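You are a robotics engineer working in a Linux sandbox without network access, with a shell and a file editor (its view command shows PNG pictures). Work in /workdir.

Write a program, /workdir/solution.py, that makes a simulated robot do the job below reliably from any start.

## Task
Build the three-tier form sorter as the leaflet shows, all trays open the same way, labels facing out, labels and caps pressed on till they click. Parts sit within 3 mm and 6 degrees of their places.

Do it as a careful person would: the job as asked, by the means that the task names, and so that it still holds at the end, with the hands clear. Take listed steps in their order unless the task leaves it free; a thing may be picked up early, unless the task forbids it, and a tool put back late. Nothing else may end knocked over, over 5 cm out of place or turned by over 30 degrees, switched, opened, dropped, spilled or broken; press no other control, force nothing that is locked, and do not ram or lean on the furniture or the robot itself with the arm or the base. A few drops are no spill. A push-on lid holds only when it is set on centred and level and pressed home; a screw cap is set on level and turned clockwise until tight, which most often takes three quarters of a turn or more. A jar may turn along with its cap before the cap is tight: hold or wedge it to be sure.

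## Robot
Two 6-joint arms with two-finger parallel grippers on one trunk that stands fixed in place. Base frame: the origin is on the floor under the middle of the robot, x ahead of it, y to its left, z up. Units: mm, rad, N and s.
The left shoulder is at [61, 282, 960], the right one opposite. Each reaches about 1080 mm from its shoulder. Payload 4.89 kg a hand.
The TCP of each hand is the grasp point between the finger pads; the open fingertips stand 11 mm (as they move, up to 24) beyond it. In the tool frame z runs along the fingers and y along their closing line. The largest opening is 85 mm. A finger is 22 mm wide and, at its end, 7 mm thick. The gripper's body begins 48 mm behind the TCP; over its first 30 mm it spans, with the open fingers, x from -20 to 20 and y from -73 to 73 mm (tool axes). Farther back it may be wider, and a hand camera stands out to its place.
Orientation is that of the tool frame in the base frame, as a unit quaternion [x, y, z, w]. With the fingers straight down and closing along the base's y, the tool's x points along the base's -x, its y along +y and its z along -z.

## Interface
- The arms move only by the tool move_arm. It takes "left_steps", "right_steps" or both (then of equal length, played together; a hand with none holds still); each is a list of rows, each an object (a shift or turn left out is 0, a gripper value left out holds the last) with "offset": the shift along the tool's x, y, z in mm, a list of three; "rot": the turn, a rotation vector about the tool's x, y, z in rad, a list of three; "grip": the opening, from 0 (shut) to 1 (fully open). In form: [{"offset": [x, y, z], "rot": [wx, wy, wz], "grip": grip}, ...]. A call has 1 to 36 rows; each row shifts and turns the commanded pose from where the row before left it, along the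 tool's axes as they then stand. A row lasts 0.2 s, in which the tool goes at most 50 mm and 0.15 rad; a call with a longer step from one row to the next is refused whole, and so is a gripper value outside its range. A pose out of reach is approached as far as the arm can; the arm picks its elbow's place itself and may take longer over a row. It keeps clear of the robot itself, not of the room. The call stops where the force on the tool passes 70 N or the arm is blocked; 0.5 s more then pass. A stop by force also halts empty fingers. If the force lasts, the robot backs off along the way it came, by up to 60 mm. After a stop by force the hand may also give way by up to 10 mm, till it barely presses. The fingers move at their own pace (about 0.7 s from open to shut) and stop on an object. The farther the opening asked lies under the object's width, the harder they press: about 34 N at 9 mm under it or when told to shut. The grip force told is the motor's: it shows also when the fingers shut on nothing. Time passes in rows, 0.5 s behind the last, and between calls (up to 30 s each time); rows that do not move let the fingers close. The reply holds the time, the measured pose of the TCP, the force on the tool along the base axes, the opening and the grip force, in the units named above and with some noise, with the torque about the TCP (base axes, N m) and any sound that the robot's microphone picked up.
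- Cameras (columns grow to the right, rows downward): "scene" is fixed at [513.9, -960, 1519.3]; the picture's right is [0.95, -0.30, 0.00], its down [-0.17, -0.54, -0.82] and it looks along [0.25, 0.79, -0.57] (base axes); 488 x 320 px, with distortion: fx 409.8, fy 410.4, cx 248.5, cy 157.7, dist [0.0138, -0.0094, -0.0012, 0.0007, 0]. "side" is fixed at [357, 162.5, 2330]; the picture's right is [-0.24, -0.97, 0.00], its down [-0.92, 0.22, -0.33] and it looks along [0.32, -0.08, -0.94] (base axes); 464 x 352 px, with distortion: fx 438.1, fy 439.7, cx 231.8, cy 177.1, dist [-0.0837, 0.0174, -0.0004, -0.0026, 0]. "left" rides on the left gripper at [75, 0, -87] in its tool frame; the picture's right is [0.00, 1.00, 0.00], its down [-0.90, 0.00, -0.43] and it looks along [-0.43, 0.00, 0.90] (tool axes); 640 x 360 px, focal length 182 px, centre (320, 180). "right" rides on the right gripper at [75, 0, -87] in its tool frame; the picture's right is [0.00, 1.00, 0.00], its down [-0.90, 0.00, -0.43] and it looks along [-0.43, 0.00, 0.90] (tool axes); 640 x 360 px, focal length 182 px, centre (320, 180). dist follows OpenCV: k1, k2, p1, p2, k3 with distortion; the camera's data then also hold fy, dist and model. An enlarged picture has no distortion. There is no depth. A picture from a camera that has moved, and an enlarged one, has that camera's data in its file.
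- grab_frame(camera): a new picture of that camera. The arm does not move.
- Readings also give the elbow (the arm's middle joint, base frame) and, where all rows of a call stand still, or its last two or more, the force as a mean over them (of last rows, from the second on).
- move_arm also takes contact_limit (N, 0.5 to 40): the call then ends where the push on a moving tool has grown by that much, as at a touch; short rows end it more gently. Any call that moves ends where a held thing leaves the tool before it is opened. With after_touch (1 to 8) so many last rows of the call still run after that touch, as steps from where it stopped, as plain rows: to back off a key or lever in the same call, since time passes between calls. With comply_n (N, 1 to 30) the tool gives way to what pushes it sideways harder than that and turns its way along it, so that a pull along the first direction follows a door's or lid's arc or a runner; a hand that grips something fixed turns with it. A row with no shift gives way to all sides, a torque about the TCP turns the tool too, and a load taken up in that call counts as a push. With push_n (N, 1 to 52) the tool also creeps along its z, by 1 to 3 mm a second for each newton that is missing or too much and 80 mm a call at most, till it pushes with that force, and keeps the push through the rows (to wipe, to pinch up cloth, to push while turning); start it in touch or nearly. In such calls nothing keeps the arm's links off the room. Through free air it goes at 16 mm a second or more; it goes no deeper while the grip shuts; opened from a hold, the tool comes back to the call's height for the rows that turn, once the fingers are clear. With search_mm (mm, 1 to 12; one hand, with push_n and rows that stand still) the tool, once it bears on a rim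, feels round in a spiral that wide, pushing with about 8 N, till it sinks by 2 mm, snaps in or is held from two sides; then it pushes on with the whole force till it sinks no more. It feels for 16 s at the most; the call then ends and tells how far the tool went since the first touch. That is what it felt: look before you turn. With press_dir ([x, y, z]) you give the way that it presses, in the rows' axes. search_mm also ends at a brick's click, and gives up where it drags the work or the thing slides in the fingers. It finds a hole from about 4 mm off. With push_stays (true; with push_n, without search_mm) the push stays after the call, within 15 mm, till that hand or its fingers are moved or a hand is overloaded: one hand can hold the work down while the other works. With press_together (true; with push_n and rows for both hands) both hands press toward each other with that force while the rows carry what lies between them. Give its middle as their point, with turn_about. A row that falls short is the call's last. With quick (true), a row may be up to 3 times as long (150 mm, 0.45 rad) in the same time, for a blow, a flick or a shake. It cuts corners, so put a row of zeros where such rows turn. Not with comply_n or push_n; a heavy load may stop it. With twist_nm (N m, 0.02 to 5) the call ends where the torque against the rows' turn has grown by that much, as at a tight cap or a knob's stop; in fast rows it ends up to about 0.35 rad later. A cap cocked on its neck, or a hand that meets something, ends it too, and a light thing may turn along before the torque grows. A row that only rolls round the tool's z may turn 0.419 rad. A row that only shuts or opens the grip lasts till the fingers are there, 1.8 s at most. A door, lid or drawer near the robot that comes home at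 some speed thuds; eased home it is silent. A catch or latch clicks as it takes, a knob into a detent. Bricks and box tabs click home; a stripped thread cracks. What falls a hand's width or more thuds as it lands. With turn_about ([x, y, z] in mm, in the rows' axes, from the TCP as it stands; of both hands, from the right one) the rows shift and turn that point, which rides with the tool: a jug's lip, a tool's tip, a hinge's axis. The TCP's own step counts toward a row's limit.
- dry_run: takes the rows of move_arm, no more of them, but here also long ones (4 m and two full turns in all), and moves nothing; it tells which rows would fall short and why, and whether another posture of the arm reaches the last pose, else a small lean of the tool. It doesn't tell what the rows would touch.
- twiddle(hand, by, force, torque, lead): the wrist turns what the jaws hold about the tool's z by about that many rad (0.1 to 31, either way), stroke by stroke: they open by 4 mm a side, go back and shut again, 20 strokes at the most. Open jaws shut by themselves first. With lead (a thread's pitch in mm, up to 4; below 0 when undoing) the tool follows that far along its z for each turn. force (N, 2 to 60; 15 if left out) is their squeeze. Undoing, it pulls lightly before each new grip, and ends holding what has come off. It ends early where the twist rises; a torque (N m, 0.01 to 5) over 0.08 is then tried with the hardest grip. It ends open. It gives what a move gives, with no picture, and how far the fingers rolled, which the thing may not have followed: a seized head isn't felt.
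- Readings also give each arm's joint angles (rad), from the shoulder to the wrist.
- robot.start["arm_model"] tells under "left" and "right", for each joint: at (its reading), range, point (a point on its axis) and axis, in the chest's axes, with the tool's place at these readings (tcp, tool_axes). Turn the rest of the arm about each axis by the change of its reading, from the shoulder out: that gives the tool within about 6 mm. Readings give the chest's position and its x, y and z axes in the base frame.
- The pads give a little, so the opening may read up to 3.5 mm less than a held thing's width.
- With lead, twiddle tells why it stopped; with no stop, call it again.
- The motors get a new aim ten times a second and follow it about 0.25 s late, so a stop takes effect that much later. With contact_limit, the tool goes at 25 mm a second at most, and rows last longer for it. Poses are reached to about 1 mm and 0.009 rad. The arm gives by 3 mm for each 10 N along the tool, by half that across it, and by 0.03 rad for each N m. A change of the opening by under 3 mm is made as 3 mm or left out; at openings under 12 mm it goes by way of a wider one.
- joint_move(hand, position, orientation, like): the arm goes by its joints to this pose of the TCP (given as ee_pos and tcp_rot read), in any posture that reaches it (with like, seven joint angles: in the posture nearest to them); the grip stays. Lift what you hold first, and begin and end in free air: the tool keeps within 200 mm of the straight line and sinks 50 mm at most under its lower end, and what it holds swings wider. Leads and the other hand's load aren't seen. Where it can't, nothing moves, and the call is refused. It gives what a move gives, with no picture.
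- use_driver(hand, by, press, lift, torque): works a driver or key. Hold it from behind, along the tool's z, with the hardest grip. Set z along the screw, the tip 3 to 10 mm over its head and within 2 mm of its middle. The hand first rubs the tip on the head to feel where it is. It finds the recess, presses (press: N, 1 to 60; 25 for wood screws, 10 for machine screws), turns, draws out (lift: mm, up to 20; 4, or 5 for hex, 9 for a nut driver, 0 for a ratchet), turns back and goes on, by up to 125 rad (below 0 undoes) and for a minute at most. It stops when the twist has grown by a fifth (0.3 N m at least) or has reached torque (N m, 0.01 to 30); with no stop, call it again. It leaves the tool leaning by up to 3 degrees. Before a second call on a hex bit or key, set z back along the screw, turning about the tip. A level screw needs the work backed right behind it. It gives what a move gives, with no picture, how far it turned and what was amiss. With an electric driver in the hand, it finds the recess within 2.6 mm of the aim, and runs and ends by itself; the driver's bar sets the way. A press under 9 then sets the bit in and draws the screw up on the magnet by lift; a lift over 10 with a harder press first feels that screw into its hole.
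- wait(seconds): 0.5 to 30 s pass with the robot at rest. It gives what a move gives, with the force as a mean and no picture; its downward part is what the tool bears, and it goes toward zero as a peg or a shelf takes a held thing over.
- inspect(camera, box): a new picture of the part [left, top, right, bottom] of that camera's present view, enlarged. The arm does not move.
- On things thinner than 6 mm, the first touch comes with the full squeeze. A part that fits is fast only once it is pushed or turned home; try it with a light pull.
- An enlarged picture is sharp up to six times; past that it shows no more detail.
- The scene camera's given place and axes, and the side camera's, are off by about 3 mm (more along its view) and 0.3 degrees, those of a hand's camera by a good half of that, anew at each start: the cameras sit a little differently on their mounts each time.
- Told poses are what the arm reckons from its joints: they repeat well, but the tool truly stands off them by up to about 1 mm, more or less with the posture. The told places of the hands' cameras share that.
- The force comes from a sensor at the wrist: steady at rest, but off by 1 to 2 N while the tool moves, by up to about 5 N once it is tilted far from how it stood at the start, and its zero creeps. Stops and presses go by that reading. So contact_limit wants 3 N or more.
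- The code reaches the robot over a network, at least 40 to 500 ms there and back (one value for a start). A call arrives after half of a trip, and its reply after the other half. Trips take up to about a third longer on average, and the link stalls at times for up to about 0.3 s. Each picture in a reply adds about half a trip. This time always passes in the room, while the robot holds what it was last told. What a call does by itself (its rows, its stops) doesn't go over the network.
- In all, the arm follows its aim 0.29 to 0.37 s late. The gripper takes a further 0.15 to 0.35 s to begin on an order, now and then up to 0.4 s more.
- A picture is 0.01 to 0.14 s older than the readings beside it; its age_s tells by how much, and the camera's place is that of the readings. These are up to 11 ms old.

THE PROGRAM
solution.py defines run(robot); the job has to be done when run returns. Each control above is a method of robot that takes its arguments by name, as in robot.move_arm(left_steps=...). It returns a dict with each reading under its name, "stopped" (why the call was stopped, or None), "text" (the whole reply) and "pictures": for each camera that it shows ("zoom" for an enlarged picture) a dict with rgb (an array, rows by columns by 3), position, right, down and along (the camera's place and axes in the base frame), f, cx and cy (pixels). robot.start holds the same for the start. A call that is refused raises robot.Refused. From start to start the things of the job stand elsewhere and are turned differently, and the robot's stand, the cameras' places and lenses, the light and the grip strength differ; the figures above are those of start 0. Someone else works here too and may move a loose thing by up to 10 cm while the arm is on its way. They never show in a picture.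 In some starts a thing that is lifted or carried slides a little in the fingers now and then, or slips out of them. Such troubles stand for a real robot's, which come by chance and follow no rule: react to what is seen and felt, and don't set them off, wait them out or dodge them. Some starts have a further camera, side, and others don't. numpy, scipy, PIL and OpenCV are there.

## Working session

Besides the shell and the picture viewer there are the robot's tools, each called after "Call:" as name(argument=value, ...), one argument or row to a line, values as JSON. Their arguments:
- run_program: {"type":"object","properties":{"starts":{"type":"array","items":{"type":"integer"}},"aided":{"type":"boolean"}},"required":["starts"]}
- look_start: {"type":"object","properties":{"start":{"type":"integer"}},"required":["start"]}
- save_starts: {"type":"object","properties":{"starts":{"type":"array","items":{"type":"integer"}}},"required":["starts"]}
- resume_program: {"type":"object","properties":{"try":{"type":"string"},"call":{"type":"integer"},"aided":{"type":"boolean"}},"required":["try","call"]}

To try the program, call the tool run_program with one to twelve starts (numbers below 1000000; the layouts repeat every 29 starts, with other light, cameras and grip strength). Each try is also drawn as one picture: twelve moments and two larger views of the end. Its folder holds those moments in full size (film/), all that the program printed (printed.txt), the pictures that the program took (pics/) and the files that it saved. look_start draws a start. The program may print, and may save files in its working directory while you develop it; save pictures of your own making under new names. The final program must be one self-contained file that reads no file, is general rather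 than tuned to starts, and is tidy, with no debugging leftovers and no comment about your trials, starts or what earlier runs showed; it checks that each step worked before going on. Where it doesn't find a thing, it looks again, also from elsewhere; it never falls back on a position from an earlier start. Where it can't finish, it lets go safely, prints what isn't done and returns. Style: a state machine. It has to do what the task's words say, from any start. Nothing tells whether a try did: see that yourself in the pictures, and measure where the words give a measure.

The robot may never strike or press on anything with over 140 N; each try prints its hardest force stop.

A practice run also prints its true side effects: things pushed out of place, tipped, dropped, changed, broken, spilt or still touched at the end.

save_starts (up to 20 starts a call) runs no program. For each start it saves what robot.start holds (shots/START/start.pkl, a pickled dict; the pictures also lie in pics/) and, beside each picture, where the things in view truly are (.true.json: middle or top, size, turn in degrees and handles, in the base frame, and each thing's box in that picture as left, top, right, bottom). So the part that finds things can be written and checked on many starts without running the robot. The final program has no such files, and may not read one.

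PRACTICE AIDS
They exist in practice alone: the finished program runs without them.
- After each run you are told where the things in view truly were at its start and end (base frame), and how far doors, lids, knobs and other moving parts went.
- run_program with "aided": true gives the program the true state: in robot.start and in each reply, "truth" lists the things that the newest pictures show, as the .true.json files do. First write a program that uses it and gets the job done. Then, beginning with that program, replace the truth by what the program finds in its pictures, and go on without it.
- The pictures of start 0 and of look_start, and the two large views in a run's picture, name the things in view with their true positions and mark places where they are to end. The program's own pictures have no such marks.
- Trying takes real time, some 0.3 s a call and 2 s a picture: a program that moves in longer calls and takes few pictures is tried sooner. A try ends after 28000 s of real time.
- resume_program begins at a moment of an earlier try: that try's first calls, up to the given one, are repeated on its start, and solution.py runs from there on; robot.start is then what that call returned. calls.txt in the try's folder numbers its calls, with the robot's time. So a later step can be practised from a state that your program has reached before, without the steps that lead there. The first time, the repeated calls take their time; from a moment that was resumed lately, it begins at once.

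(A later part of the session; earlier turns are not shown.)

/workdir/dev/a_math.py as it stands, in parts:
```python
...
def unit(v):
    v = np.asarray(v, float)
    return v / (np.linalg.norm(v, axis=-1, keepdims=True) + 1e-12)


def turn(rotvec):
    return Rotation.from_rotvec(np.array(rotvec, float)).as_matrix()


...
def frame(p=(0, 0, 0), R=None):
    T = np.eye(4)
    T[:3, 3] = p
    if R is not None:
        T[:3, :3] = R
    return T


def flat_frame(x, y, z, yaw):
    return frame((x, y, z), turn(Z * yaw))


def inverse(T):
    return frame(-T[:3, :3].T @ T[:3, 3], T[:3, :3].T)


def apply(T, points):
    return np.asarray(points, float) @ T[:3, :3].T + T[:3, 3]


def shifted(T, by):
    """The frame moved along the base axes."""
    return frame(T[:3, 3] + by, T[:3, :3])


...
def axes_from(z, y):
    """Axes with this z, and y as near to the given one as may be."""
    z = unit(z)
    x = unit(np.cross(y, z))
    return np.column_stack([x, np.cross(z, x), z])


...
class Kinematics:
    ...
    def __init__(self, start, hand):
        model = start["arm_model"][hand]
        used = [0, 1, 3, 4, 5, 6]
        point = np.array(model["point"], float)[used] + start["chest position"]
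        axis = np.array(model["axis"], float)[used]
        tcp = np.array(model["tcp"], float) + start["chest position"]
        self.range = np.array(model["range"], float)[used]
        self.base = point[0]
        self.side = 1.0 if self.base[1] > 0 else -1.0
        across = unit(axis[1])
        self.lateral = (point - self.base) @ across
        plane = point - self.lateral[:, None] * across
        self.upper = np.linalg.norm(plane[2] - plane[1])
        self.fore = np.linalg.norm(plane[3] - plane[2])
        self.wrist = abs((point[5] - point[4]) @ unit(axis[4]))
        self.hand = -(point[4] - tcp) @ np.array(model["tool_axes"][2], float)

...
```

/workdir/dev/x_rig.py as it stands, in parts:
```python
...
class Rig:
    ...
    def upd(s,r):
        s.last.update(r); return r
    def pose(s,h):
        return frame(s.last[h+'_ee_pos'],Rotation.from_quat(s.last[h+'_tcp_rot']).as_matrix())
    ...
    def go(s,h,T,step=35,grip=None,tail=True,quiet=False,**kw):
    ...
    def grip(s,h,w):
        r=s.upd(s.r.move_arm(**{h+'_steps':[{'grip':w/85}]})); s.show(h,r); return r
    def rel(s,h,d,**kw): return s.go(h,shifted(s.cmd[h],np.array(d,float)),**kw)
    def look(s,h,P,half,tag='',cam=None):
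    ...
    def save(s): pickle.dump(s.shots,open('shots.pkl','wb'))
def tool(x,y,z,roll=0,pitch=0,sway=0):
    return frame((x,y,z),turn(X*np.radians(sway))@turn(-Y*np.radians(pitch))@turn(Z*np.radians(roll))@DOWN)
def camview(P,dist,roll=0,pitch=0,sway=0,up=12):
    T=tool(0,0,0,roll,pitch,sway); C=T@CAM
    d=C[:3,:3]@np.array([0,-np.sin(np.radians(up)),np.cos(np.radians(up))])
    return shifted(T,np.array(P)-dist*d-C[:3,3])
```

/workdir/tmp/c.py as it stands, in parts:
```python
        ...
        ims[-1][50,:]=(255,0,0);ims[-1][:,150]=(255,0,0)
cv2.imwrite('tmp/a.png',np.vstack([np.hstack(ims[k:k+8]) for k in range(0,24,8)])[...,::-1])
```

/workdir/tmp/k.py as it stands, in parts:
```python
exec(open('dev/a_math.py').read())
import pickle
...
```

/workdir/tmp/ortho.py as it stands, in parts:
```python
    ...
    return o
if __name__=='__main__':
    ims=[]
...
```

```bash
cd /workdir; d=runs/$(ls runs | tail -1); cat > tmp/sh.py <<'E'
import sys,pickle,numpy as np,cv2
from PIL import Image
def sheet(im,out,cols=3,w=640,names=None):
    o=[]
    for k,a in enumerate(im):
        a=cv2.resize(a,(w,int(a.shape[0]*w/a.shape[1])),interpolation=cv2.INTER_AREA if a.shape[1]>w else cv2.INTER_CUBIC).copy()
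        if names: cv2.putText(a,str(names[k]),(5,15),0,.5,(255,255,0),1)
        o.append(a)
    H=max(i.shape[0] for i in o); R=(len(o)+cols-1)//cols
    s=np.zeros((R*H,cols*w,3),np.uint8)
    for k,i in enumerate(o): s[(k//cols)*H:(k//cols)*H+i.shape[0],(k%cols)*w:(k%cols+1)*w]=i
    Image.fromarray(s).save(out)
if __name__=='__main__':
    S=pickle.load(open(sys.argv[1]+'/shots.pkl','rb'))
    sel=[(i,s) for i,s in enumerate(S) if any(s['tag'].startswith(t) or t==str(i) for t in sys.argv[4:])]
    sheet([s['rgb'] for i,s in sel],'tmp/a.png',int(sys.argv[2]),int(sys.argv[3]),[f"{i} {s['tag']}" for i,s in sel])
E
python3 tmp/sh.py $d 2 800 grip 0 1
```

```text
(no output)
```

View /workdir/tmp/a.png

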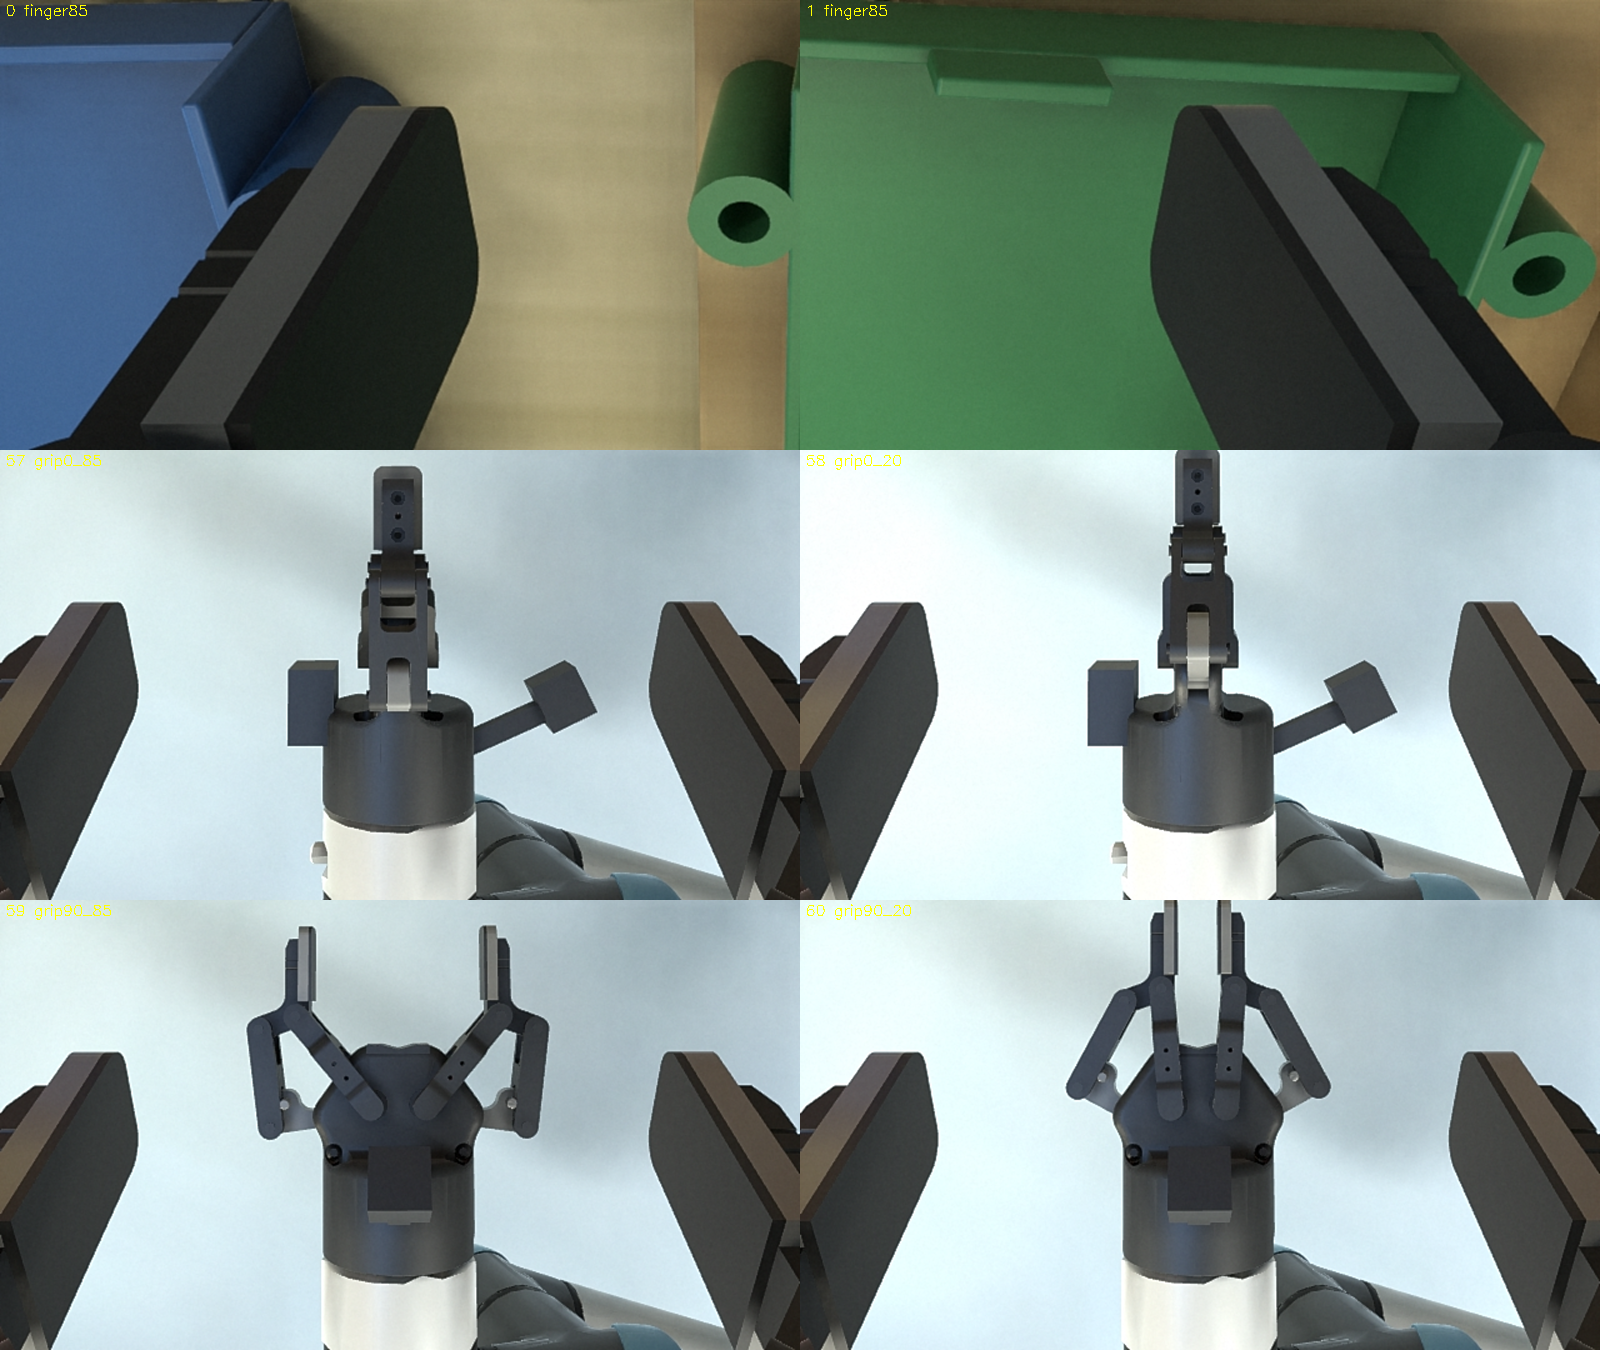

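```bash
cd /workdir; cat > dev/c_view.py <<'E'


# ---------------------------------------------------------------- pictures

class View:
    """A picture and the camera that took it."""

    def __init__(self, picture, camera, tool=None, opening=85.0):
        self.rgb = np.ascontiguousarray(picture["rgb"][..., :3], np.uint8)
        self.height, self.width = self.rgb.shape[:2]
        self.f, self.cx, self.cy = picture["f"], picture["cx"] - 0.5, picture["cy"] - 0.5
        self.tool, self.opening = tool, opening
        self.set_camera(camera)
        self.tone = np.log(cv2.GaussianBlur(self.rgb.astype(np.float32), (0, 0), 0.8) + 14.0)

    def set_camera(self, camera):
        self.camera, self.eye = camera, camera[:3, 3]

    def project(self, points):
        v = (np.asarray(points, float) - self.eye) @ self.camera[:3, :3]
        depth = np.maximum(v[..., 2], 1e-3)
        return np.stack([self.cx + self.f * v[..., 0] / depth,
                         self.cy + self.f * v[..., 1] / depth], -1)

    def rays(self, uv):
        uv = np.asarray(uv, float)
        v = np.stack([(uv[..., 0] - self.cx) / self.f, (uv[..., 1] - self.cy) / self.f,
                      np.ones(uv.shape[:-1])], -1)
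        return unit(v @ self.camera[:3, :3].T)

    def on_level(self, uv, z):
        d = self.rays(uv)
        return self.eye + d * ((z - self.eye[2]) / np.minimum(d[..., 2:], -1e-3))

    def scale(self, point):
        """Pixels to the millimetre at this point."""
        return self.f / max((np.asarray(point) - self.eye) @ self.camera[:3, 2], 1.0)

    def inside(self, uv, border=2):
        return ((uv[..., 0] >= border) & (uv[..., 0] < self.width - border)
                & (uv[..., 1] >= border) & (uv[..., 1] < self.height - border))

    def read(self, image, uv):
        shape = uv.shape[:-1]
        flat = np.clip(uv.reshape(-1, 2), -9999, 9999).astype(np.float32)
        count = len(flat)
        flat = np.pad(flat, ((0, -count % 256 + 256), (0, 0))).reshape(-1, 256, 2)
        out = cv2.remap(image, flat, None, cv2.INTER_LINEAR, borderMode=cv2.BORDER_REPLICATE)
        return out.reshape(-1, *image.shape[2:])[:count].reshape(*shape, *image.shape[2:])

    def steps(self, uv, normal, reach):
        """How strongly the colour changes across each point, from -reach to reach pixels."""
        along = np.arange(-reach - 1, reach + 2)
        tangent = normal[:, ::-1] * (1, -1)
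        line = uv[:, None] + along[None, :, None] * normal[:, None]
        profile = sum(self.read(self.tone, line + k * tangent[:, None]) for k in (-1.5, 0, 1.5)) / 3
        change = (profile[:, 2:] - profile[:, :-2]) / 2
        light = change.mean(2, keepdims=True)
        return np.sqrt(light[..., 0] ** 2 + 2.5 * ((change - light) ** 2).sum(2)), light[..., 0]

    def edges(self, uv, normal, reach):
        """Offset of the likeliest edge across each point, and its strength."""
        strength, _ = self.steps(uv, normal, reach + 1)
        mid = strength[:, 1:-1]
        peak = (mid >= strength[:, :-2]) & (mid > strength[:, 2:])
        offsets = np.arange(-reach, reach + 1)
        worth = np.sqrt(mid) * peak * np.exp(-0.5 * (offsets / (0.8 * reach)) ** 2)
        best, row = worth.argmax(1), np.arange(len(uv))
        a, b, c = (strength[row, best + k] for k in range(3))
        fine = np.clip(0.5 * (a - c) / np.minimum(a - 2 * b + c, -1e-9), -0.5, 0.5)
        return offsets[best] + fine, b * peak[row, best]


def told_camera(picture):
    axes = np.column_stack([picture["right"], picture["down"], picture["along"]])
    u, _, vt = np.linalg.svd(axes)
    return frame(picture["position"], u @ vt)
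E
cat > tmp/ba.py <<'E'
exec(open('dev/a_math.py').read());exec(open('dev/c_view.py').read())
import pickle,sys
sys.path.insert(0,'tmp'); from sh import sheet
np.set_printoptions(precision=3,suppress=True,linewidth=150)
S=pickle.load(open('runs/008_start10/shots.pkl','rb'))
M=[inverse(s['tool'])@told_camera(s) for s in S if s['cam']=='left']
M0=frame(np.mean([m[:3,3] for m in M],0),Rotation.from_matrix([m[:3,:3] for m in M]).mean().as_matrix())
print(M0, np.std([m[:3,3] for m in M],0))
B=flat_frame(832,-6,740,np.radians(1))
sg={'hFL':(-1,1),'hFR':(-1,-1),'hBL':(1,1),'hBR':(1,-1)}
obs=[]
for i,s in enumerate(S):
    if s['tag'] in sg:
        v=View(s,told_camera(s)); P=apply(B,[95*sg[s['tag']][0],91*sg[s['tag']][1],36])
        t=np.linspace(0,2*np.pi,60,endpoint=False); C=np.c_[np.cos(t),np.sin(t),0*t]
        best=(0,)
        g=v.tone.mean(2)
        for dx in np.arange(-6,6.1,.5):
            for dy in np.arange(-6,6.1,.5):
                Q=P+(dx,dy,0); sc=np.percentile(v.read(g,v.project(Q+5.3*C))-v.read(g,v.project(Q+3.3*C)),25)
                if sc>best[0]: best=(sc,Q)
        if best[0]<.25: continue
        Q=best[1]; uv=v.project(Q+4.3*C); tg=unit(np.roll(uv,-1,0)-np.roll(uv,1,0)); n=tg[:,::-1]*(1,-1)
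        o,st=v.edges(uv,n,6); obs.append((i,s['tag'],v,uv+o[:,None]*n,4.3))
        uv=v.project(Q+9*C); tg=unit(np.roll(uv,-1,0)-np.roll(uv,1,0)); n=tg[:,::-1]*(1,-1)
        o,st=v.edges(uv,n,6); k=(C[:,1]*sg[s['tag']][1]>-.5)&(st>.02); obs.append((i,s['tag'],v,(uv+o[:,None]*n)[k],9))
print(len(obs))
def res(x,split=False):
    D=frame(x[:3],turn(x[3:6])); T=flat_frame(x[6],x[7],x[8],x[9]); out=[];cen=[]
    for i,tag,v,uv,r in obs:
        v.set_camera(told_camera(S[i])@D)
        P=apply(T,[x[10]*sg[tag][0],x[11]*sg[tag][1],36]); d=v.on_level(uv,P[2])-P
        out.append(np.linalg.norm(d,axis=1)-(x[12] if r<5 else x[13]))
        if split and r<5: print(i,tag,d.mean(0)[:2],np.round(np.std(out[-1]),2),v.eye)
    return np.concatenate(out+[x[:3]/2,x[3:6]/.003])
x=least_squares(res,[0,0,0,0,0,0,832,-6,740,.017,95,91,4.3,9],loss='soft_l1',f_scale=.3,x_scale='jac').x
print(x); res(x,True)
pickle.dump((M0,x),open('tmp/ba.pkl','wb'))
E
python3 tmp/ba.py
```

```text
[[ -0.001  -0.902  -0.431  75.032]
 [  1.     -0.001  -0.001   0.256]
 [  0.     -0.431   0.902 -88.829]
 [  0.      0.      0.      1.   ]] [0.108 0.142 0.163]
60
[ -1.47   -0.471   1.452   0.001  -0.      0.001 832.144  -6.158 739.886   0.017  89.875  90.86    4.241   9.489]
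9 hFL [-0.293 -0.244] 0.09 [688.597  81.931 969.886]
11 hFR [-0.119  0.412] 0.14 [688.497  82.131 969.886]
12 hBL [-0.21  -0.207] 0.12 [688.498  82.131 969.886]
13 hFL [-0.034 -0.176] 0.05 [611.12   82.528 932.316]
15 hFR [ 0.139 -0.119] 0.18 [611.121  82.428 932.216]
16 hBL [ 0.49  -0.139] 0.35 [611.22   82.428 932.216]
17 hFL [-0.047 -0.256] 0.08 [719.755  38.979 970.393]
20 hBL [ 0.035 -0.238] 0.09 [719.755  38.878 970.394]
21 hFL [ 0.004 -0.261] 0.24 [771.394  54.055 969.989]
25 hFL [-0.369 -0.059] 0.09 [718.182 126.02  970.387]
27 hFR [-0.51   0.328] 0.18 [718.183 126.119 970.387]
28 hBL [-0.188 -0.302] 0.12 [718.183 126.119 970.387]
29 hFL [-0.109 -0.018] 0.06 [769.31  114.002 970.185]
31 hFR [-0.214  0.351] 0.16 [769.509 113.902 970.185]
33 hFL [0.279 0.273] 0.1 [722.627 150.299 963.868]
35 hFR [ 0.233 -0.069] 0.14 [722.627 150.299 963.768]
36 hBL [ 0.106 -0.26 ] 0.26 [722.526 150.299 963.868]
38 hBL [ 0.06  -0.089] 0.17 [704.075  -1.273 964.989]
39 hBR [-0.119 -0.155] 0.04 [704.075  -1.273 964.989]
40 hFR [-0.041  0.24 ] 0.08 [704.075  -1.273 964.989]
41 hFL [-0.291 -0.079] 0.1 [704.075  -1.173 964.99 ]
43 hBL [-0.007 -0.313] 0.04 [740.158  98.923 972.952]
44 hBR [-0.113  0.016] 0.07 [740.158  98.823 972.952]
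45 hFR [0.321 0.225] 0.1 [740.158  98.723 972.952]
46 hFL [0.348 0.128] 0.17 [740.158  98.723 972.951]
49 hBR [-0.105 -0.399] 0.03 [800.466 -74.907 987.683]
50 hFR [0.339 0.065] 0.1 [800.466 -74.907 987.683]
51 hFL [-0.131 -0.196] 0.08 [800.466 -74.908 987.683]
53 hBL [ 0.096 -0.327] 0.08 [790.326  -1.471 937.988]
54 hBR [-0.116 -0.132] 0.08 [790.326  -1.571 937.888]
```

```bash
cd /workdir; cat > tmp/tri.py <<'E'
exec(open('dev/a_math.py').read());exec(open('dev/c_view.py').read())
import pickle,sys,json
from PIL import Image
sys.path.insert(0,'tmp'); from sh import sheet
np.set_printoptions(precision=2,suppress=True,linewidth=150)
S=pickle.load(open('runs/008_start10/shots.pkl','rb'))
M0,x=pickle.load(open('tmp/ba.pkl','rb')); D=frame(x[:3],turn(x[3:6])); B=flat_frame(*x[6:10])
def V(i): return View(S[i],told_camera(S[i])@D)
def V4(n):
    p=json.load(open(f'runs/004_start10/pics/{n}.json')); p['rgb']=np.array(Image.open(f'runs/004_start10/pics/{n}.png')); return View(p,told_camera(p)@D)
def param_fit(model,p0,views,reach=(6,3,2),show=None):
    p=np.array(p0,float)
    for rc in reach:
        obs=[]
        for v in views:
            L=np.array(model(p,v)); t=np.linspace(.1,.9,12)[None,:,None]
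            P=(L[:,:1]*(1-t)+L[:,1:]*t).reshape(-1,3); d=np.repeat(unit(L[:,1]-L[:,0]),12,0)
            uv=v.project(P); tg=unit(v.project(P+d*.1)-uv); n=tg[:,::-1]*(1,-1)
            o,st=v.edges(uv,n,rc); k=v.inside(uv)&(st>.008); obs.append((v,uv+o[:,None]*n,n,k))
        def res(q):
            out=[]
            for v,e,n,k in obs:
                L=np.array(model(q,v)); P=(L[:,:1]*(1-t)+L[:,1:]*t).reshape(-1,3)
                out.append((((v.project(P)-e)*n).sum(1))[k])
            return np.concatenate(out+[(q-p0)*.2])
        p=least_squares(res,p,loss='cauchy',f_scale=.7).x
    ims=[]
    for v in views:
        a=v.rgb.copy()
        for l in model(p,v):
            u=v.project(np.array(l)); cv2.line(a,tuple((u[0]*16).astype(int).tolist()),tuple((u[1]*16).astype(int).tolist()),(255,255,0),1,cv2.LINE_AA,4)
        ims.append(a)
    sheet(ims,'tmp/a.png',3,600); return p
if __name__=='__main__':
    def model(p,v):
        hl,th,hw,lip,tw,tt,H,tth=p
        L=[[(-hl,-60,lip),(-hl,-tw,lip)],[(-hl,60,lip),(-hl,tw,lip)],[(-hl+th,-60,lip),(-hl+th,-tw-9,lip)],[(-hl+th,60,lip),(-hl+th,tw+9,lip)],
           [(-hl,-tw,tt),(-hl,tw,tt)],[(-hl+tth,-tw,tt),(-hl+tth,tw,tt)]]
        for s in (-1,1):
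            L+=[[(-hl,s*tw,lip),(-hl,s*tw,tt)],[(-hl,s*tw,tt),(-hl+tth,s*tw,tt)],[(-78,s*hw,H),(78,s*hw,H)],[(-78,s*(hw-th),H),(78,s*(hw-th),H)],[(-hl,s*hw,H),(-100,s*hw,H)],[(-hl,s*(hw-th),H),(-100,s*(hw-th),H)]]
        L+=[[(hl,-78,H),(hl,78,H)],[(hl-th,-78,H),(hl-th,78,H)]]
        return apply(B,L)
    print(param_fit(model,[117,3,82.5,14,15,23,36,3],[V4('008_zoom'),V(10),V(14),V(18),V(26),V(34),V(9),V(39),V4('010_zoom')],(14,6,3,2)))
E
python3 tmp/tri.py
```

```text
[116.8    3.62  83.31  15.9   14.74  25.77  35.19   3.46]
```

View /workdir/tmp/a.png

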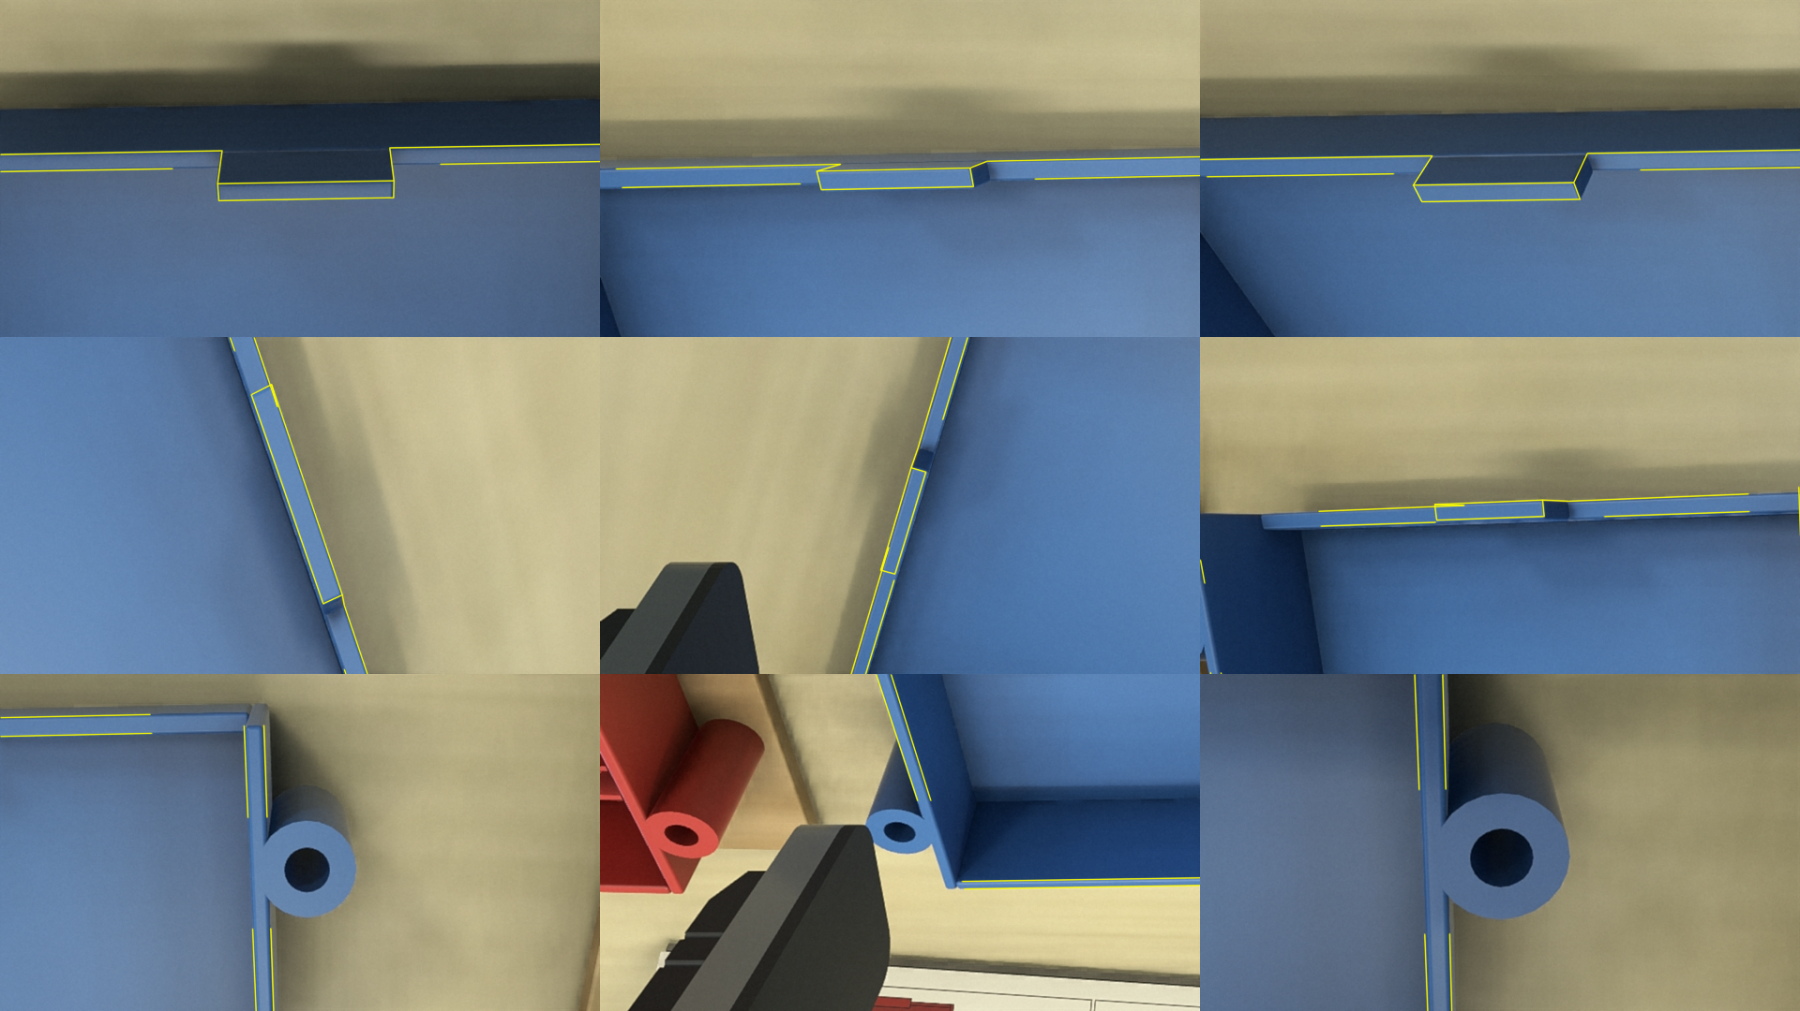

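```bash
cd /workdir; cat > dev/e5.py <<'E'
def tip(w): return 11+math.sqrt(57.5**2-(37-(85.2-w)/2)**2)-44
def run(robot):
    b=Rig(robot); L='left'; R='right'
    b.go(R,tool(550,-420,1000))
    b.go(L,tool(600,300,1000))
    B=flat_frame(832.1,-6.2,740,0.017)
    # label
    Lb=flat_frame(879,464,754,np.radians(80))
    y=Lb[:3,0]
    for a in (0,):
        z=unit(np.array([0,.25,-1])); 
    Rm=axes_from(unit([0.05,.3,-1]),Lb[:3,1]*-1)
    G=frame(np.array([879,464,750.5+3])-Rm[:,2]*24,Rm)
    b.go(L,shifted(G,[0,-20,110]),grip=40); b.look(L,Lb[:3,3],50,'lab')
    b.go(L,shifted(G,[0,0,40])); b.go(L,G,contact_limit=5); b.grip(L,0); b.look(L,Lb[:3,3],50,'labg')
    b.rel(L,[0,-20,120]); H=inverse(G)@Lb
    for k,(roll,pitch,sway) in enumerate(((0,0,-20),(90,0,-20),(-90,0,-20),(90,0,-60))):
        T=tool(700,30,930,roll,pitch,sway); b.go(L,T); P=(T@H)[:3,3]
        if k==0: b.go(R,camview(P,170,90,0,65))
        b.look(L,P,40,'labR',cam=R)
    b.go(R,tool(550,-420,1000))
    b.go(L,shifted(G,[0,-20,110])); b.go(L,shifted(G,[0,0,20])); b.go(L,shifted(G,[0,0,-2]),contact_limit=4); b.grip(L,40); b.rel(L,[0,-20,110])
    # riser
    P=np.array([723,408,780+tip(14)])
    b.go(L,tool(*(P+[0,0,90])),grip=32); b.look(L,[723,408,790],50,'ris')
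    b.go(L,tool(*(P+[0,0,20]))); b.go(L,tool(*P),contact_limit=5); b.grip(L,0); b.look(L,[723,408,785],40,'risg')
    b.rel(L,[0,0,20],step=5); b.rel(L,[0,0,60])
    Hh=apply(B,[-90,91,36]); Q=np.array([Hh[0],Hh[1],776+(P[2]-750)])
    b.go(L,tool(*(Q+[0,0,80]))); b.look(L,Hh+[0,0,110],40,'rish')
    b.go(R,camview(Hh+[0,0,100],170,90,0,65));b.look(L,Hh+[0,0,110],70,'risR',cam=R); b.go(R,tool(550,-420,1000))
    b.go(L,tool(*(Q+[0,0,4]))); b.look(L,Hh+[0,0,25],40,'rish')
    b.go(L,tool(*(Q+[0,0,-20])),contact_limit=4,step=2); b.look(L,Hh+[0,0,25],40,'risin')
    b.go(L,shifted(b.cmd[L],[0,0,-6]),contact_limit=15,step=2)
    b.rel(L,[0,0,4]); b.grip(L,32); b.rel(L,[0,0,70]); s=b.look(L,Hh+[0,0,25],40,'risdone'); print([t for t in b.shots[-1]['truth'] if t['name']=='riser' and t['centre'][1]<200 and t['centre'][1]>0])
    b.go(L,tool(550,300,1000))
    b.save()
E
cat dev/a_math.py dev/x_rig.py dev/e5.py > solution.py
```

```text
(no output)
```

Call:
run_program(
  starts=[10],
  aided=true,
)

```text
start 10: the program ran to its end; ended at 93 s after 47 calls; force stops 0; side effects: none; picture: runs/009_start10/film.png
truly, at the start (base frame, mm): blue form tray middle [832.0, -6.0, 758.0], turned -89.0 degrees; riser middle [723.0, 408.0, 784.0], turned -94.0 degrees; riser middle [701.0, -383.0, 784.0], turned -92.0 degrees; riser middle [769.0, 406.0, 784.0], turned -94.0 degrees; riser middle [952.0, 394.0, 784.0], turned -94.0 degrees; green form tray middle [827.0, 251.0, 766.0], turned -94.0 degrees; riser middle [747.0, -385.0, 784.0], turned -92.0 degrees; riser middle [814.0, 403.0, 784.0], turned -94.0 degrees; riser middle [931.0, -393.0, 784.0], turned -92.0 degrees; riser middle [793.0, -387.0, 784.0], turned -92.0 degrees; red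 form tray middle [822.0, -238.0, 766.0], turned -92.0 degrees; divider middle [814.0, -438.0, 768.0], turned -2.0 degrees; blue label clip middle [1077.0, 300.0, 746.0], turned -107.0 degrees; green label clip middle [772.0, 466.0, 754.0], turned -34.0 degrees; red label clip middle [879.0, 464.0, 754.0], turned 80.0 degrees; corner cap middle [995.0, 410.0, 749.0], turned -150.0 degrees
truly, at the end (base frame, mm): blue form tray middle [832.0, -6.0, 758.0], turned -89.0 degrees; riser middle [740.0, 83.0, 796.0], turned -94.0 degrees; riser middle [701.0, -383.0, 784.0], turned -92.0 degrees; riser middle [769.0, 406.0, 784.0], turned -94.0 degrees; riser middle [952.0, 394.0, 784.0], turned -94.0 degrees; green form tray middle [827.0, 251.0, 766.0], turned -94.0 degrees; riser middle [747.0, -385.0, 784.0], turned -92.0 degrees; riser middle [814.0, 403.0, 784.0], turned -94.0 degrees; riser middle [931.0, -393.0, 784.0], turned -92.0 degrees; riser middle [793.0, -387.0, 784.0], turned -92.0 degrees; red form tray middle [822.0, -238.0, 766.0], turned -92.0 degrees; divider middle [814.0, -438.0, 768.0], turned -2.0 degrees; blue label clip middle [1077.0, 300.0, 746.0], turned -107.0 degrees; green label clip middle [772.0, 466.0, 754.0], turned -34.0 degrees; red label clip middle [879.0, 463.0, 754.0], turned 80.0 degrees; corner cap middle [995.0, 410.0, 749.0], turned -150.0 degrees
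6, -0.11, -0.06] w 40.0 0.0 t 57.0 
left [723.2 408.3 894.8] err [0.2 0.3 0.3] [-0.002 -0.004 -0.006] F [0.2, 0.7, 0.8] M [-0.09, 0.06, 0.0] w 32.1 0.0 t 60.8 
left [722.6 408.2 824.6] err [-0.4  0.2  0.1] [-0.004  0.002  0.002] F [0.6, 0.8, 0.9] M [-0.12, 0.1, 0.02] w 32.1 0.0 t 62.2 
left [723.2 408.3 804.6] err [0.2 0.3 0.1] [-0.004  0.     0.002] F [0.2, -0.2, 0.2] M [0.03, 0.05, 0.02] w 32.1 0.0 t 63.9 
left [723.2 408.3 804.5] err [0.2 0.3 0. ] [-0.004  0.     0.002] F [0.8, -0.2, 0.1] M [0.01, 0.12, 0.03] w 14.0 35.6 t 65.2 
left [722.9 408.2 824.6] err [-0.1  0.2  0.1] [-0.004  0.002  0.002] F [0.5, 0.5, 0.2] M [-0.06, 0.07, 0.0] w 14.0 36.3 t 66.8 
left [723.  408.3 884.7] err [0.  0.3 0.2] [-0.004  0.     0.002] F [0.0, 0.4, -0.2] M [-0.06, 0.01, 0.0] w 14.0 36.3 t 68.1 
left [740.4  83.  911.3] err [-0.2 -0.3  0.8] [-0.002  0.     0.002] F [-0.1, 0.5, 0.2] M [-0.06, 0.01, 0.02] w 14.0 35.9 t 71.0 
right [738.5  29.9 938.8] err [-2.1  1.8 -1.7] [-0.003  0.003  0.005] F [0.2, 1.6, 0.9] M [-0.29, -0.03, 0.0] w 85.3 0.1 t 75.2 
right [ 550.6 -419.6 1000.1] err [0.6 0.4 0.1] [0.002 0.006 0.004] F [0.4, 0.7, -0.1] M [-0.08, 0.06, 0.0] w 85.3 0.0 t 79.5 
left [740.6  83.  834.9] err [ 0.  -0.3  0.4] [-0.002  0.     0.002] F [0.2, 0.2, 0.2] M [-0.01, 0.02, 0.02] w 14.0 35.2 t 81.0 
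STOP stopped in row 12 (left hand): the force on the tool changed by as much as was asked; the commanded pose now lies on the row's line, as far along as the tool got
left [740.8  83.  816.5] err [ 0.2 -0.3  6. ] [-0.002  0.     0.002] F [0.3, 0.4, 0.7] M [-0.06, 0.0, 0.02] w 14.0 35.1 t 84.1 {'stopped in row 12 (left hand)': "the force on the tool changed by as much as was asked; the commanded pose now lies on the row's line, as far along as the tool got"}
left [740.7  83.  816.5] err [-0.1  0.   6. ] [0. 0. 0.] F [-2.7, 1.6, 12.1] M [0.01, 0.17, 0.01] w 14.0 36.1 t 85.7 
left [740.7  83.  816.5] err [-0.1  0.   2. ] [0. 0. 0.] F [-1.1, 0.9, 4.2] M [-0.05, 0.01, 0.02] w 14.0 35.7 t 86.6 
left [740.7  83.  816.5] err [-0.1  0.   2. ] [0. 0. 0.] F [-0.1, 0.2, 0.1] M [-0.03, 0.0, 0.02] w 32.4 0.1 t 88.3 
left [740.4  83.1 884.2] err [-0.4  0.1 -0.3] [0. 0. 0.] F [0.3, -0.5, 0.0] M [0.07, 0.05, 0.01] w 32.4 0.1 t 89.7 
[{'name': 'riser', 'centre': [740.0, 83.0, 796.0], 'size': [14.0, 14.0, 68.0], 'yaw': -94.0, 'tilt': 0, 'foot_top_z': [762.0, 830.0]}]
left [550.  300.6 999.5] err [ 0.   0.6 -0.5] [-0.004  0.     0.002] F [0.3, -0.4, -0.1] M [0.05, 0.03, 0.01] w 32.4 0.2 t 92.5
```

```bash
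cd /workdir; d=runs/$(ls runs | tail -1); grep -v '^right' $d/printed.txt | cut -c1-260 | sed -n 2,10p; python3 tmp/sh.py $d 3 600 lab ris
```

```text
left [877.3 437.  886.7] err [-0.6 -0.1  0.2] [-0.003  0.002 -0.   ] F [-1.2, 0.0, 0.2] M [-0.03, -0.13, -0.04] w 40.0 0.1 t 9.0 
left [877.6 457.2 816.4] err [-0.3  0.1 -0.1] [-0.003  0.002  0.003] F [-0.5, 0.2, 0.0] M [-0.04, -0.06, -0.01] w 40.0 0.0 t 10.6 
left [877.9 457.4 777.1] err [0.  0.3 0.6] [-0.004 -0.001  0.002] F [-0.5, 0.2, -0.1] M [-0.04, -0.05, -0.02] w 40.0 0.1 t 13.0 
left [877.9 457.4 777. ] err [0.  0.3 0.5] [-0.004 -0.001 -0.001] F [-0.2, 0.0, -0.1] M [-0.02, -0.03, -0.01] w 20.0 35.9 t 14.6 
left [877.5 436.7 896.9] err [-0.4 -0.4  0.4] [-0.003  0.002 -0.   ] F [-0.6, 0.3, -0.5] M [-0.03, -0.07, -0.03] w 20.0 35.6 t 16.4 
left [699.6  29.5 930.1] err [-0.4 -0.5  0.1] [ 0.001 -0.    -0.002] F [1.2, 0.4, -0.6] M [-0.06, 0.15, -0.04] w 20.0 35.5 t 20.5 
left [699.7  29.6 930.1] err [-0.3 -0.4  0.1] [-0.002 -0.004  0.001] F [0.7, 0.4, 0.0] M [-0.04, 0.11, -0.02] w 20.0 36.1 t 27.9 
left [699.8  30.  929.9] err [-0.2  0.  -0.1] [-0.002 -0.001  0.002] F [0.8, 0.5, -0.3] M [-0.05, 0.11, -0.01] w 20.0 35.7 t 33.7 
left [699.7  30.2 930.1] err [-0.3  0.2  0.1] [-0.002 -0.003 -0.005] F [2.8, 1.2, -1.9] M [-0.25, 0.19, -0.3] w 20.0 35.5 t 39.6 
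```

View /workdir/tmp/a.png

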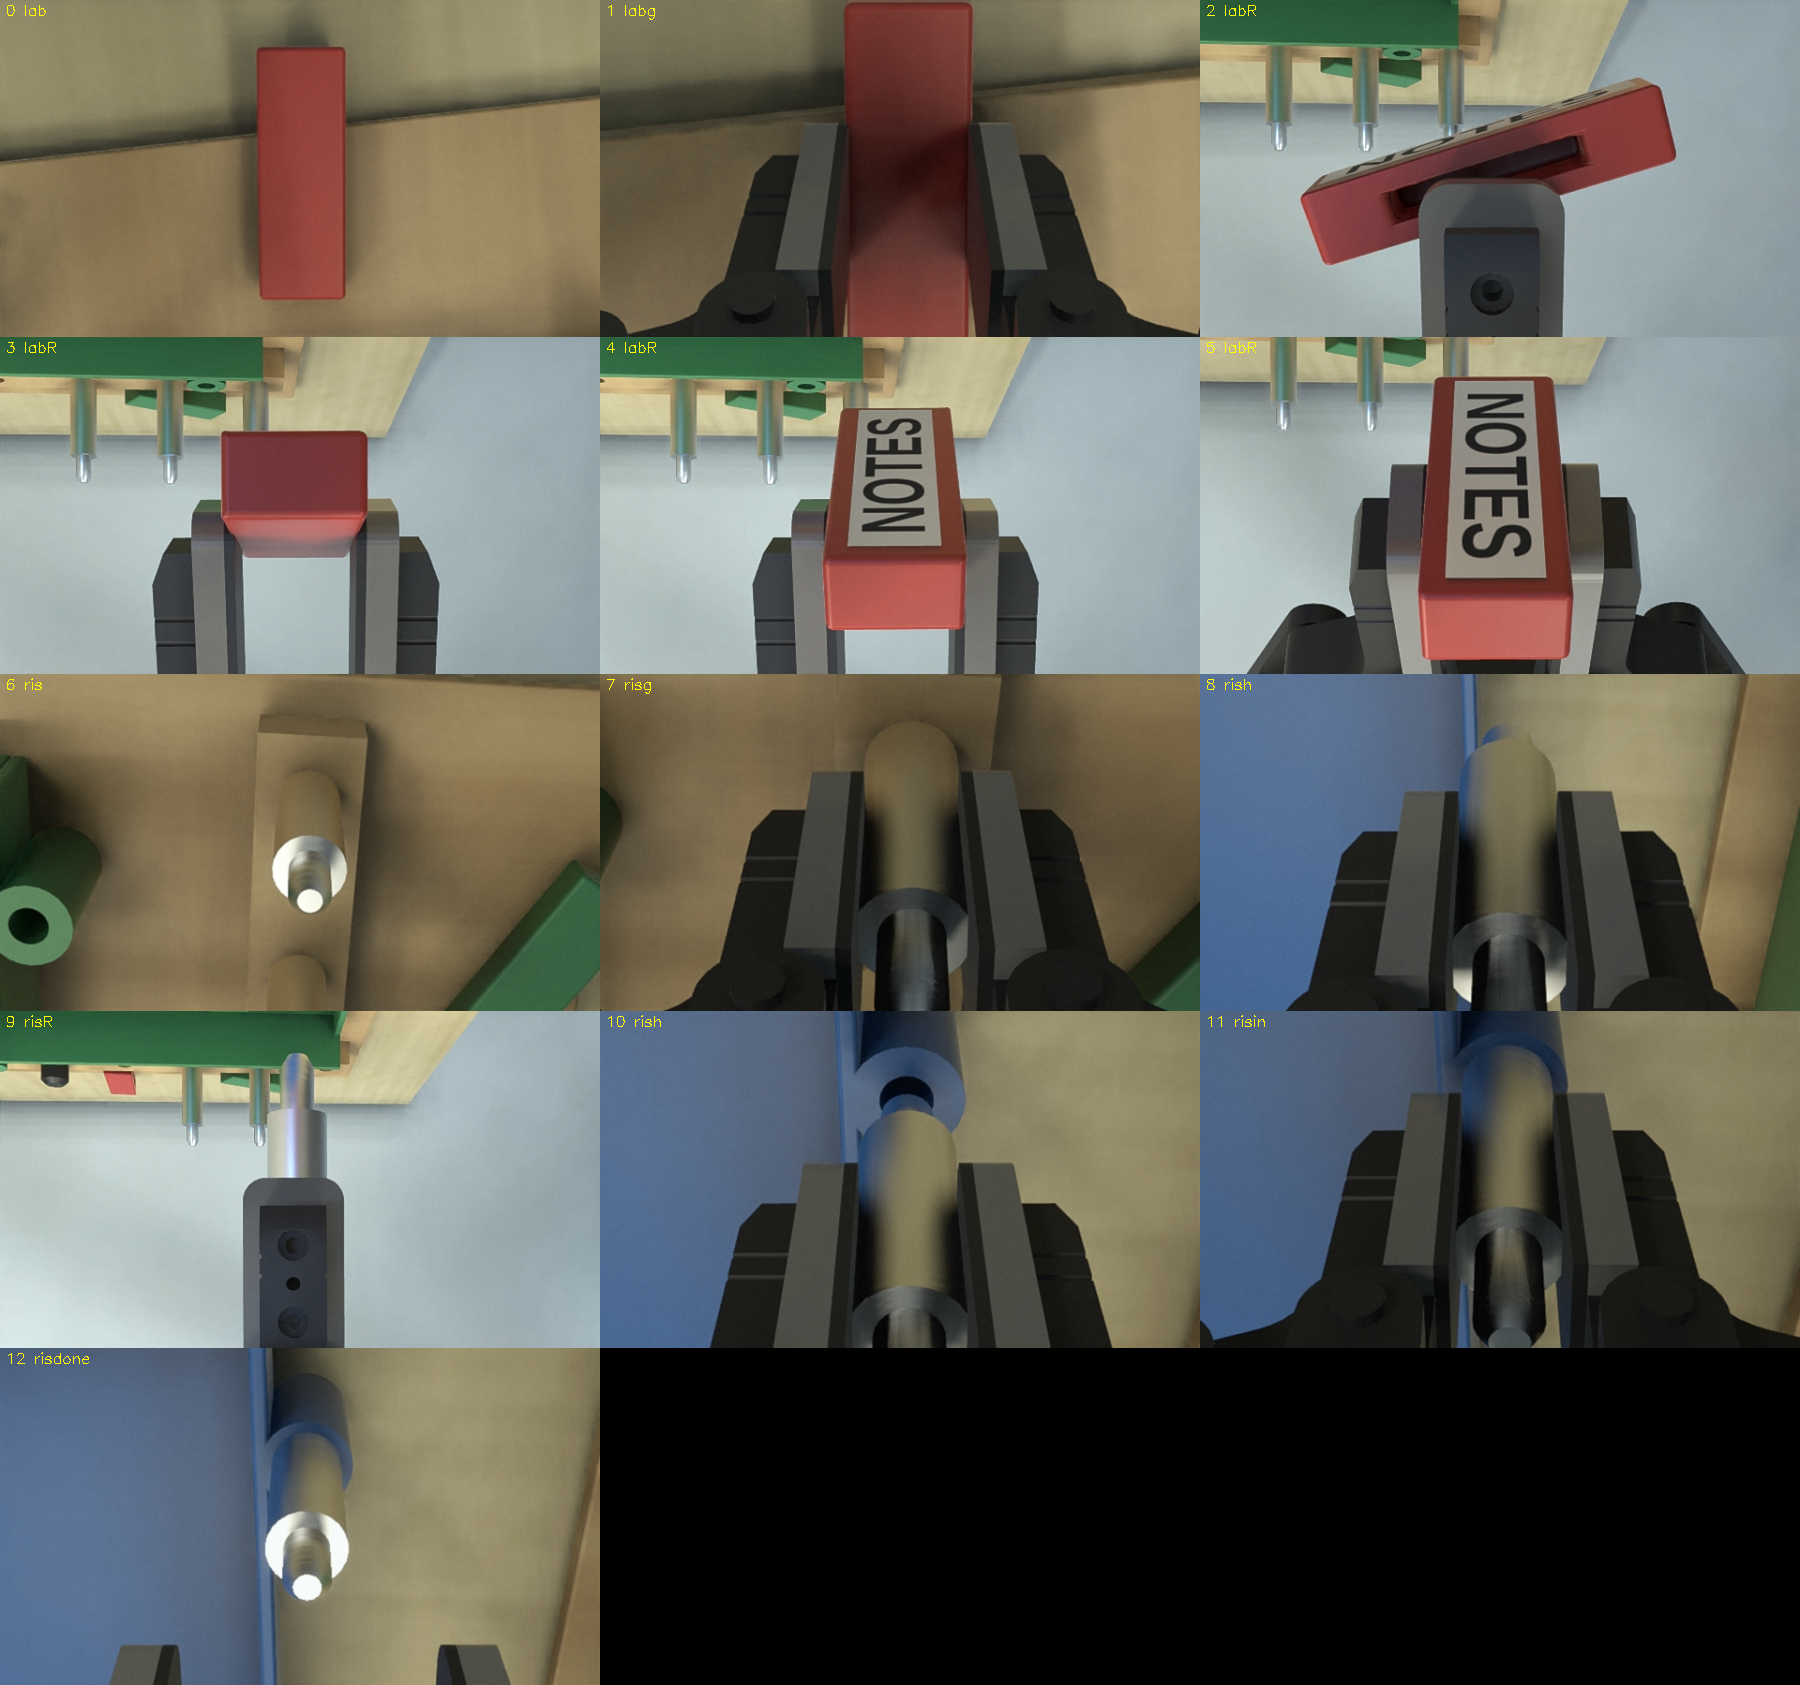

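```bash
cd /workdir; cat > dev/e6.py <<'E'
def tip(w): return 11+math.sqrt(57.5**2-(37-(85.2-w)/2)**2)-44
def grasp(point,z,y,w,depth):
    Rm=axes_from(z,y); return frame(np.array(point,float)+Rm[:,2]*(depth-tip(w)),Rm)
def tr(b,h,name):
    r=b.r.grab_frame(camera=h); print([(t['centre'],t['yaw'],t['tilt']) for t in r['truth'] if t['name']==name])
def run(robot):
    b=Rig(robot); L='left'; R='right'
    b.go(R,tool(550,-420,1000))
    b.go(L,tool(600,300,1000))
    B=flat_frame(832.1,-6.2,740,0.017)
    zl=np.array([.985,-.174,0]); Lb=frame((879,464,754),np.column_stack([Z,np.cross(zl,Z),zl]))
    G=grasp(Lb[:3,3],unit([0.05,.3,-1]),zl,20,1); H=inverse(Lb)@G
    b.go(L,shifted(G,[0,-20,110]),grip=40); b.go(L,G); b.grip(L,0); b.rel(L,[0,-20,120])
    Lb=frame((660,230,746),np.column_stack([Z,np.cross(-X,Z),-X])); G=Lb@H
    b.go(L,shifted(G,[0,0,120])); b.go(L,shifted(G,[0,0,5])); b.go(L,shifted(G,[0,0,-2]),contact_limit=4,step=2); b.grip(L,40); b.rel(L,[0,0,60])
    G=grasp(Lb[:3,3],[1,0,-1],Y,58,0); G=shifted(G,[0,0,4.5]); H=inverse(Lb)@G
    b.go(L,shifted(G,[0,0,60]),grip=75); b.look(L,Lb[:3,3],50,'a'); b.go(L,G); b.grip(L,0); b.look(L,Lb[:3,3],50,'a'); b.rel(L,[0,0,120])
    Lb=flat_frame(660,230,750,np.pi); G=Lb@H; print(G)
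    b.go(L,shifted(G,[0,0,120])); b.go(L,shifted(G,[0,0,5])); b.look(L,Lb[:3,3],50,'a'); b.go(L,shifted(G,[0,0,-2]),contact_limit=4,step=2); b.grip(L,75); b.rel(L,[0,0,60]); tr(b,L,'red label clip')
    G=grasp(Lb[:3,3],-Z,-Y,58,4); H=inverse(Lb)@G
    b.go(L,shifted(G,[0,0,60])); b.look(L,Lb[:3,3],50,'a'); b.go(L,G); b.grip(L,0); b.rel(L,[0,0,100])
    Lb=B@frame((-115.5,0,26)); G=Lb@H
    b.go(L,shifted(G,[0,0,100])); b.go(L,shifted(G,[0,0,14])); b.look(L,Lb[:3,3],50,'a')
    for k in range(12):
        r=b.go(L,shifted(G,[0,0,10-2*k]),tail=False,dummy=0) if False else b.upd(robot.move_arm(left_steps=[{'offset':[0,0,2]},{},{}]))
        print(k,r['left_ee_pos'][2]-G[2,3],r['left_wrist_force'],[l for l in r['text'].split('\n') if not l.startswith(('left_','right_','chest','clock','left joints'))])
        if r['left_wrist_force'][2]>40: break
    b.look(L,Lb[:3,3],50,'a'); b.cmd[L]=b.pose(L); b.grip(L,75); b.rel(L,[0,0,60]); b.look(L,Lb[:3,3],50,'a'); tr(b,L,'red label clip')
    b.save()
E
cat dev/a_math.py dev/x_rig.py dev/e6.py > solution.py
```

```text
(no output)
```

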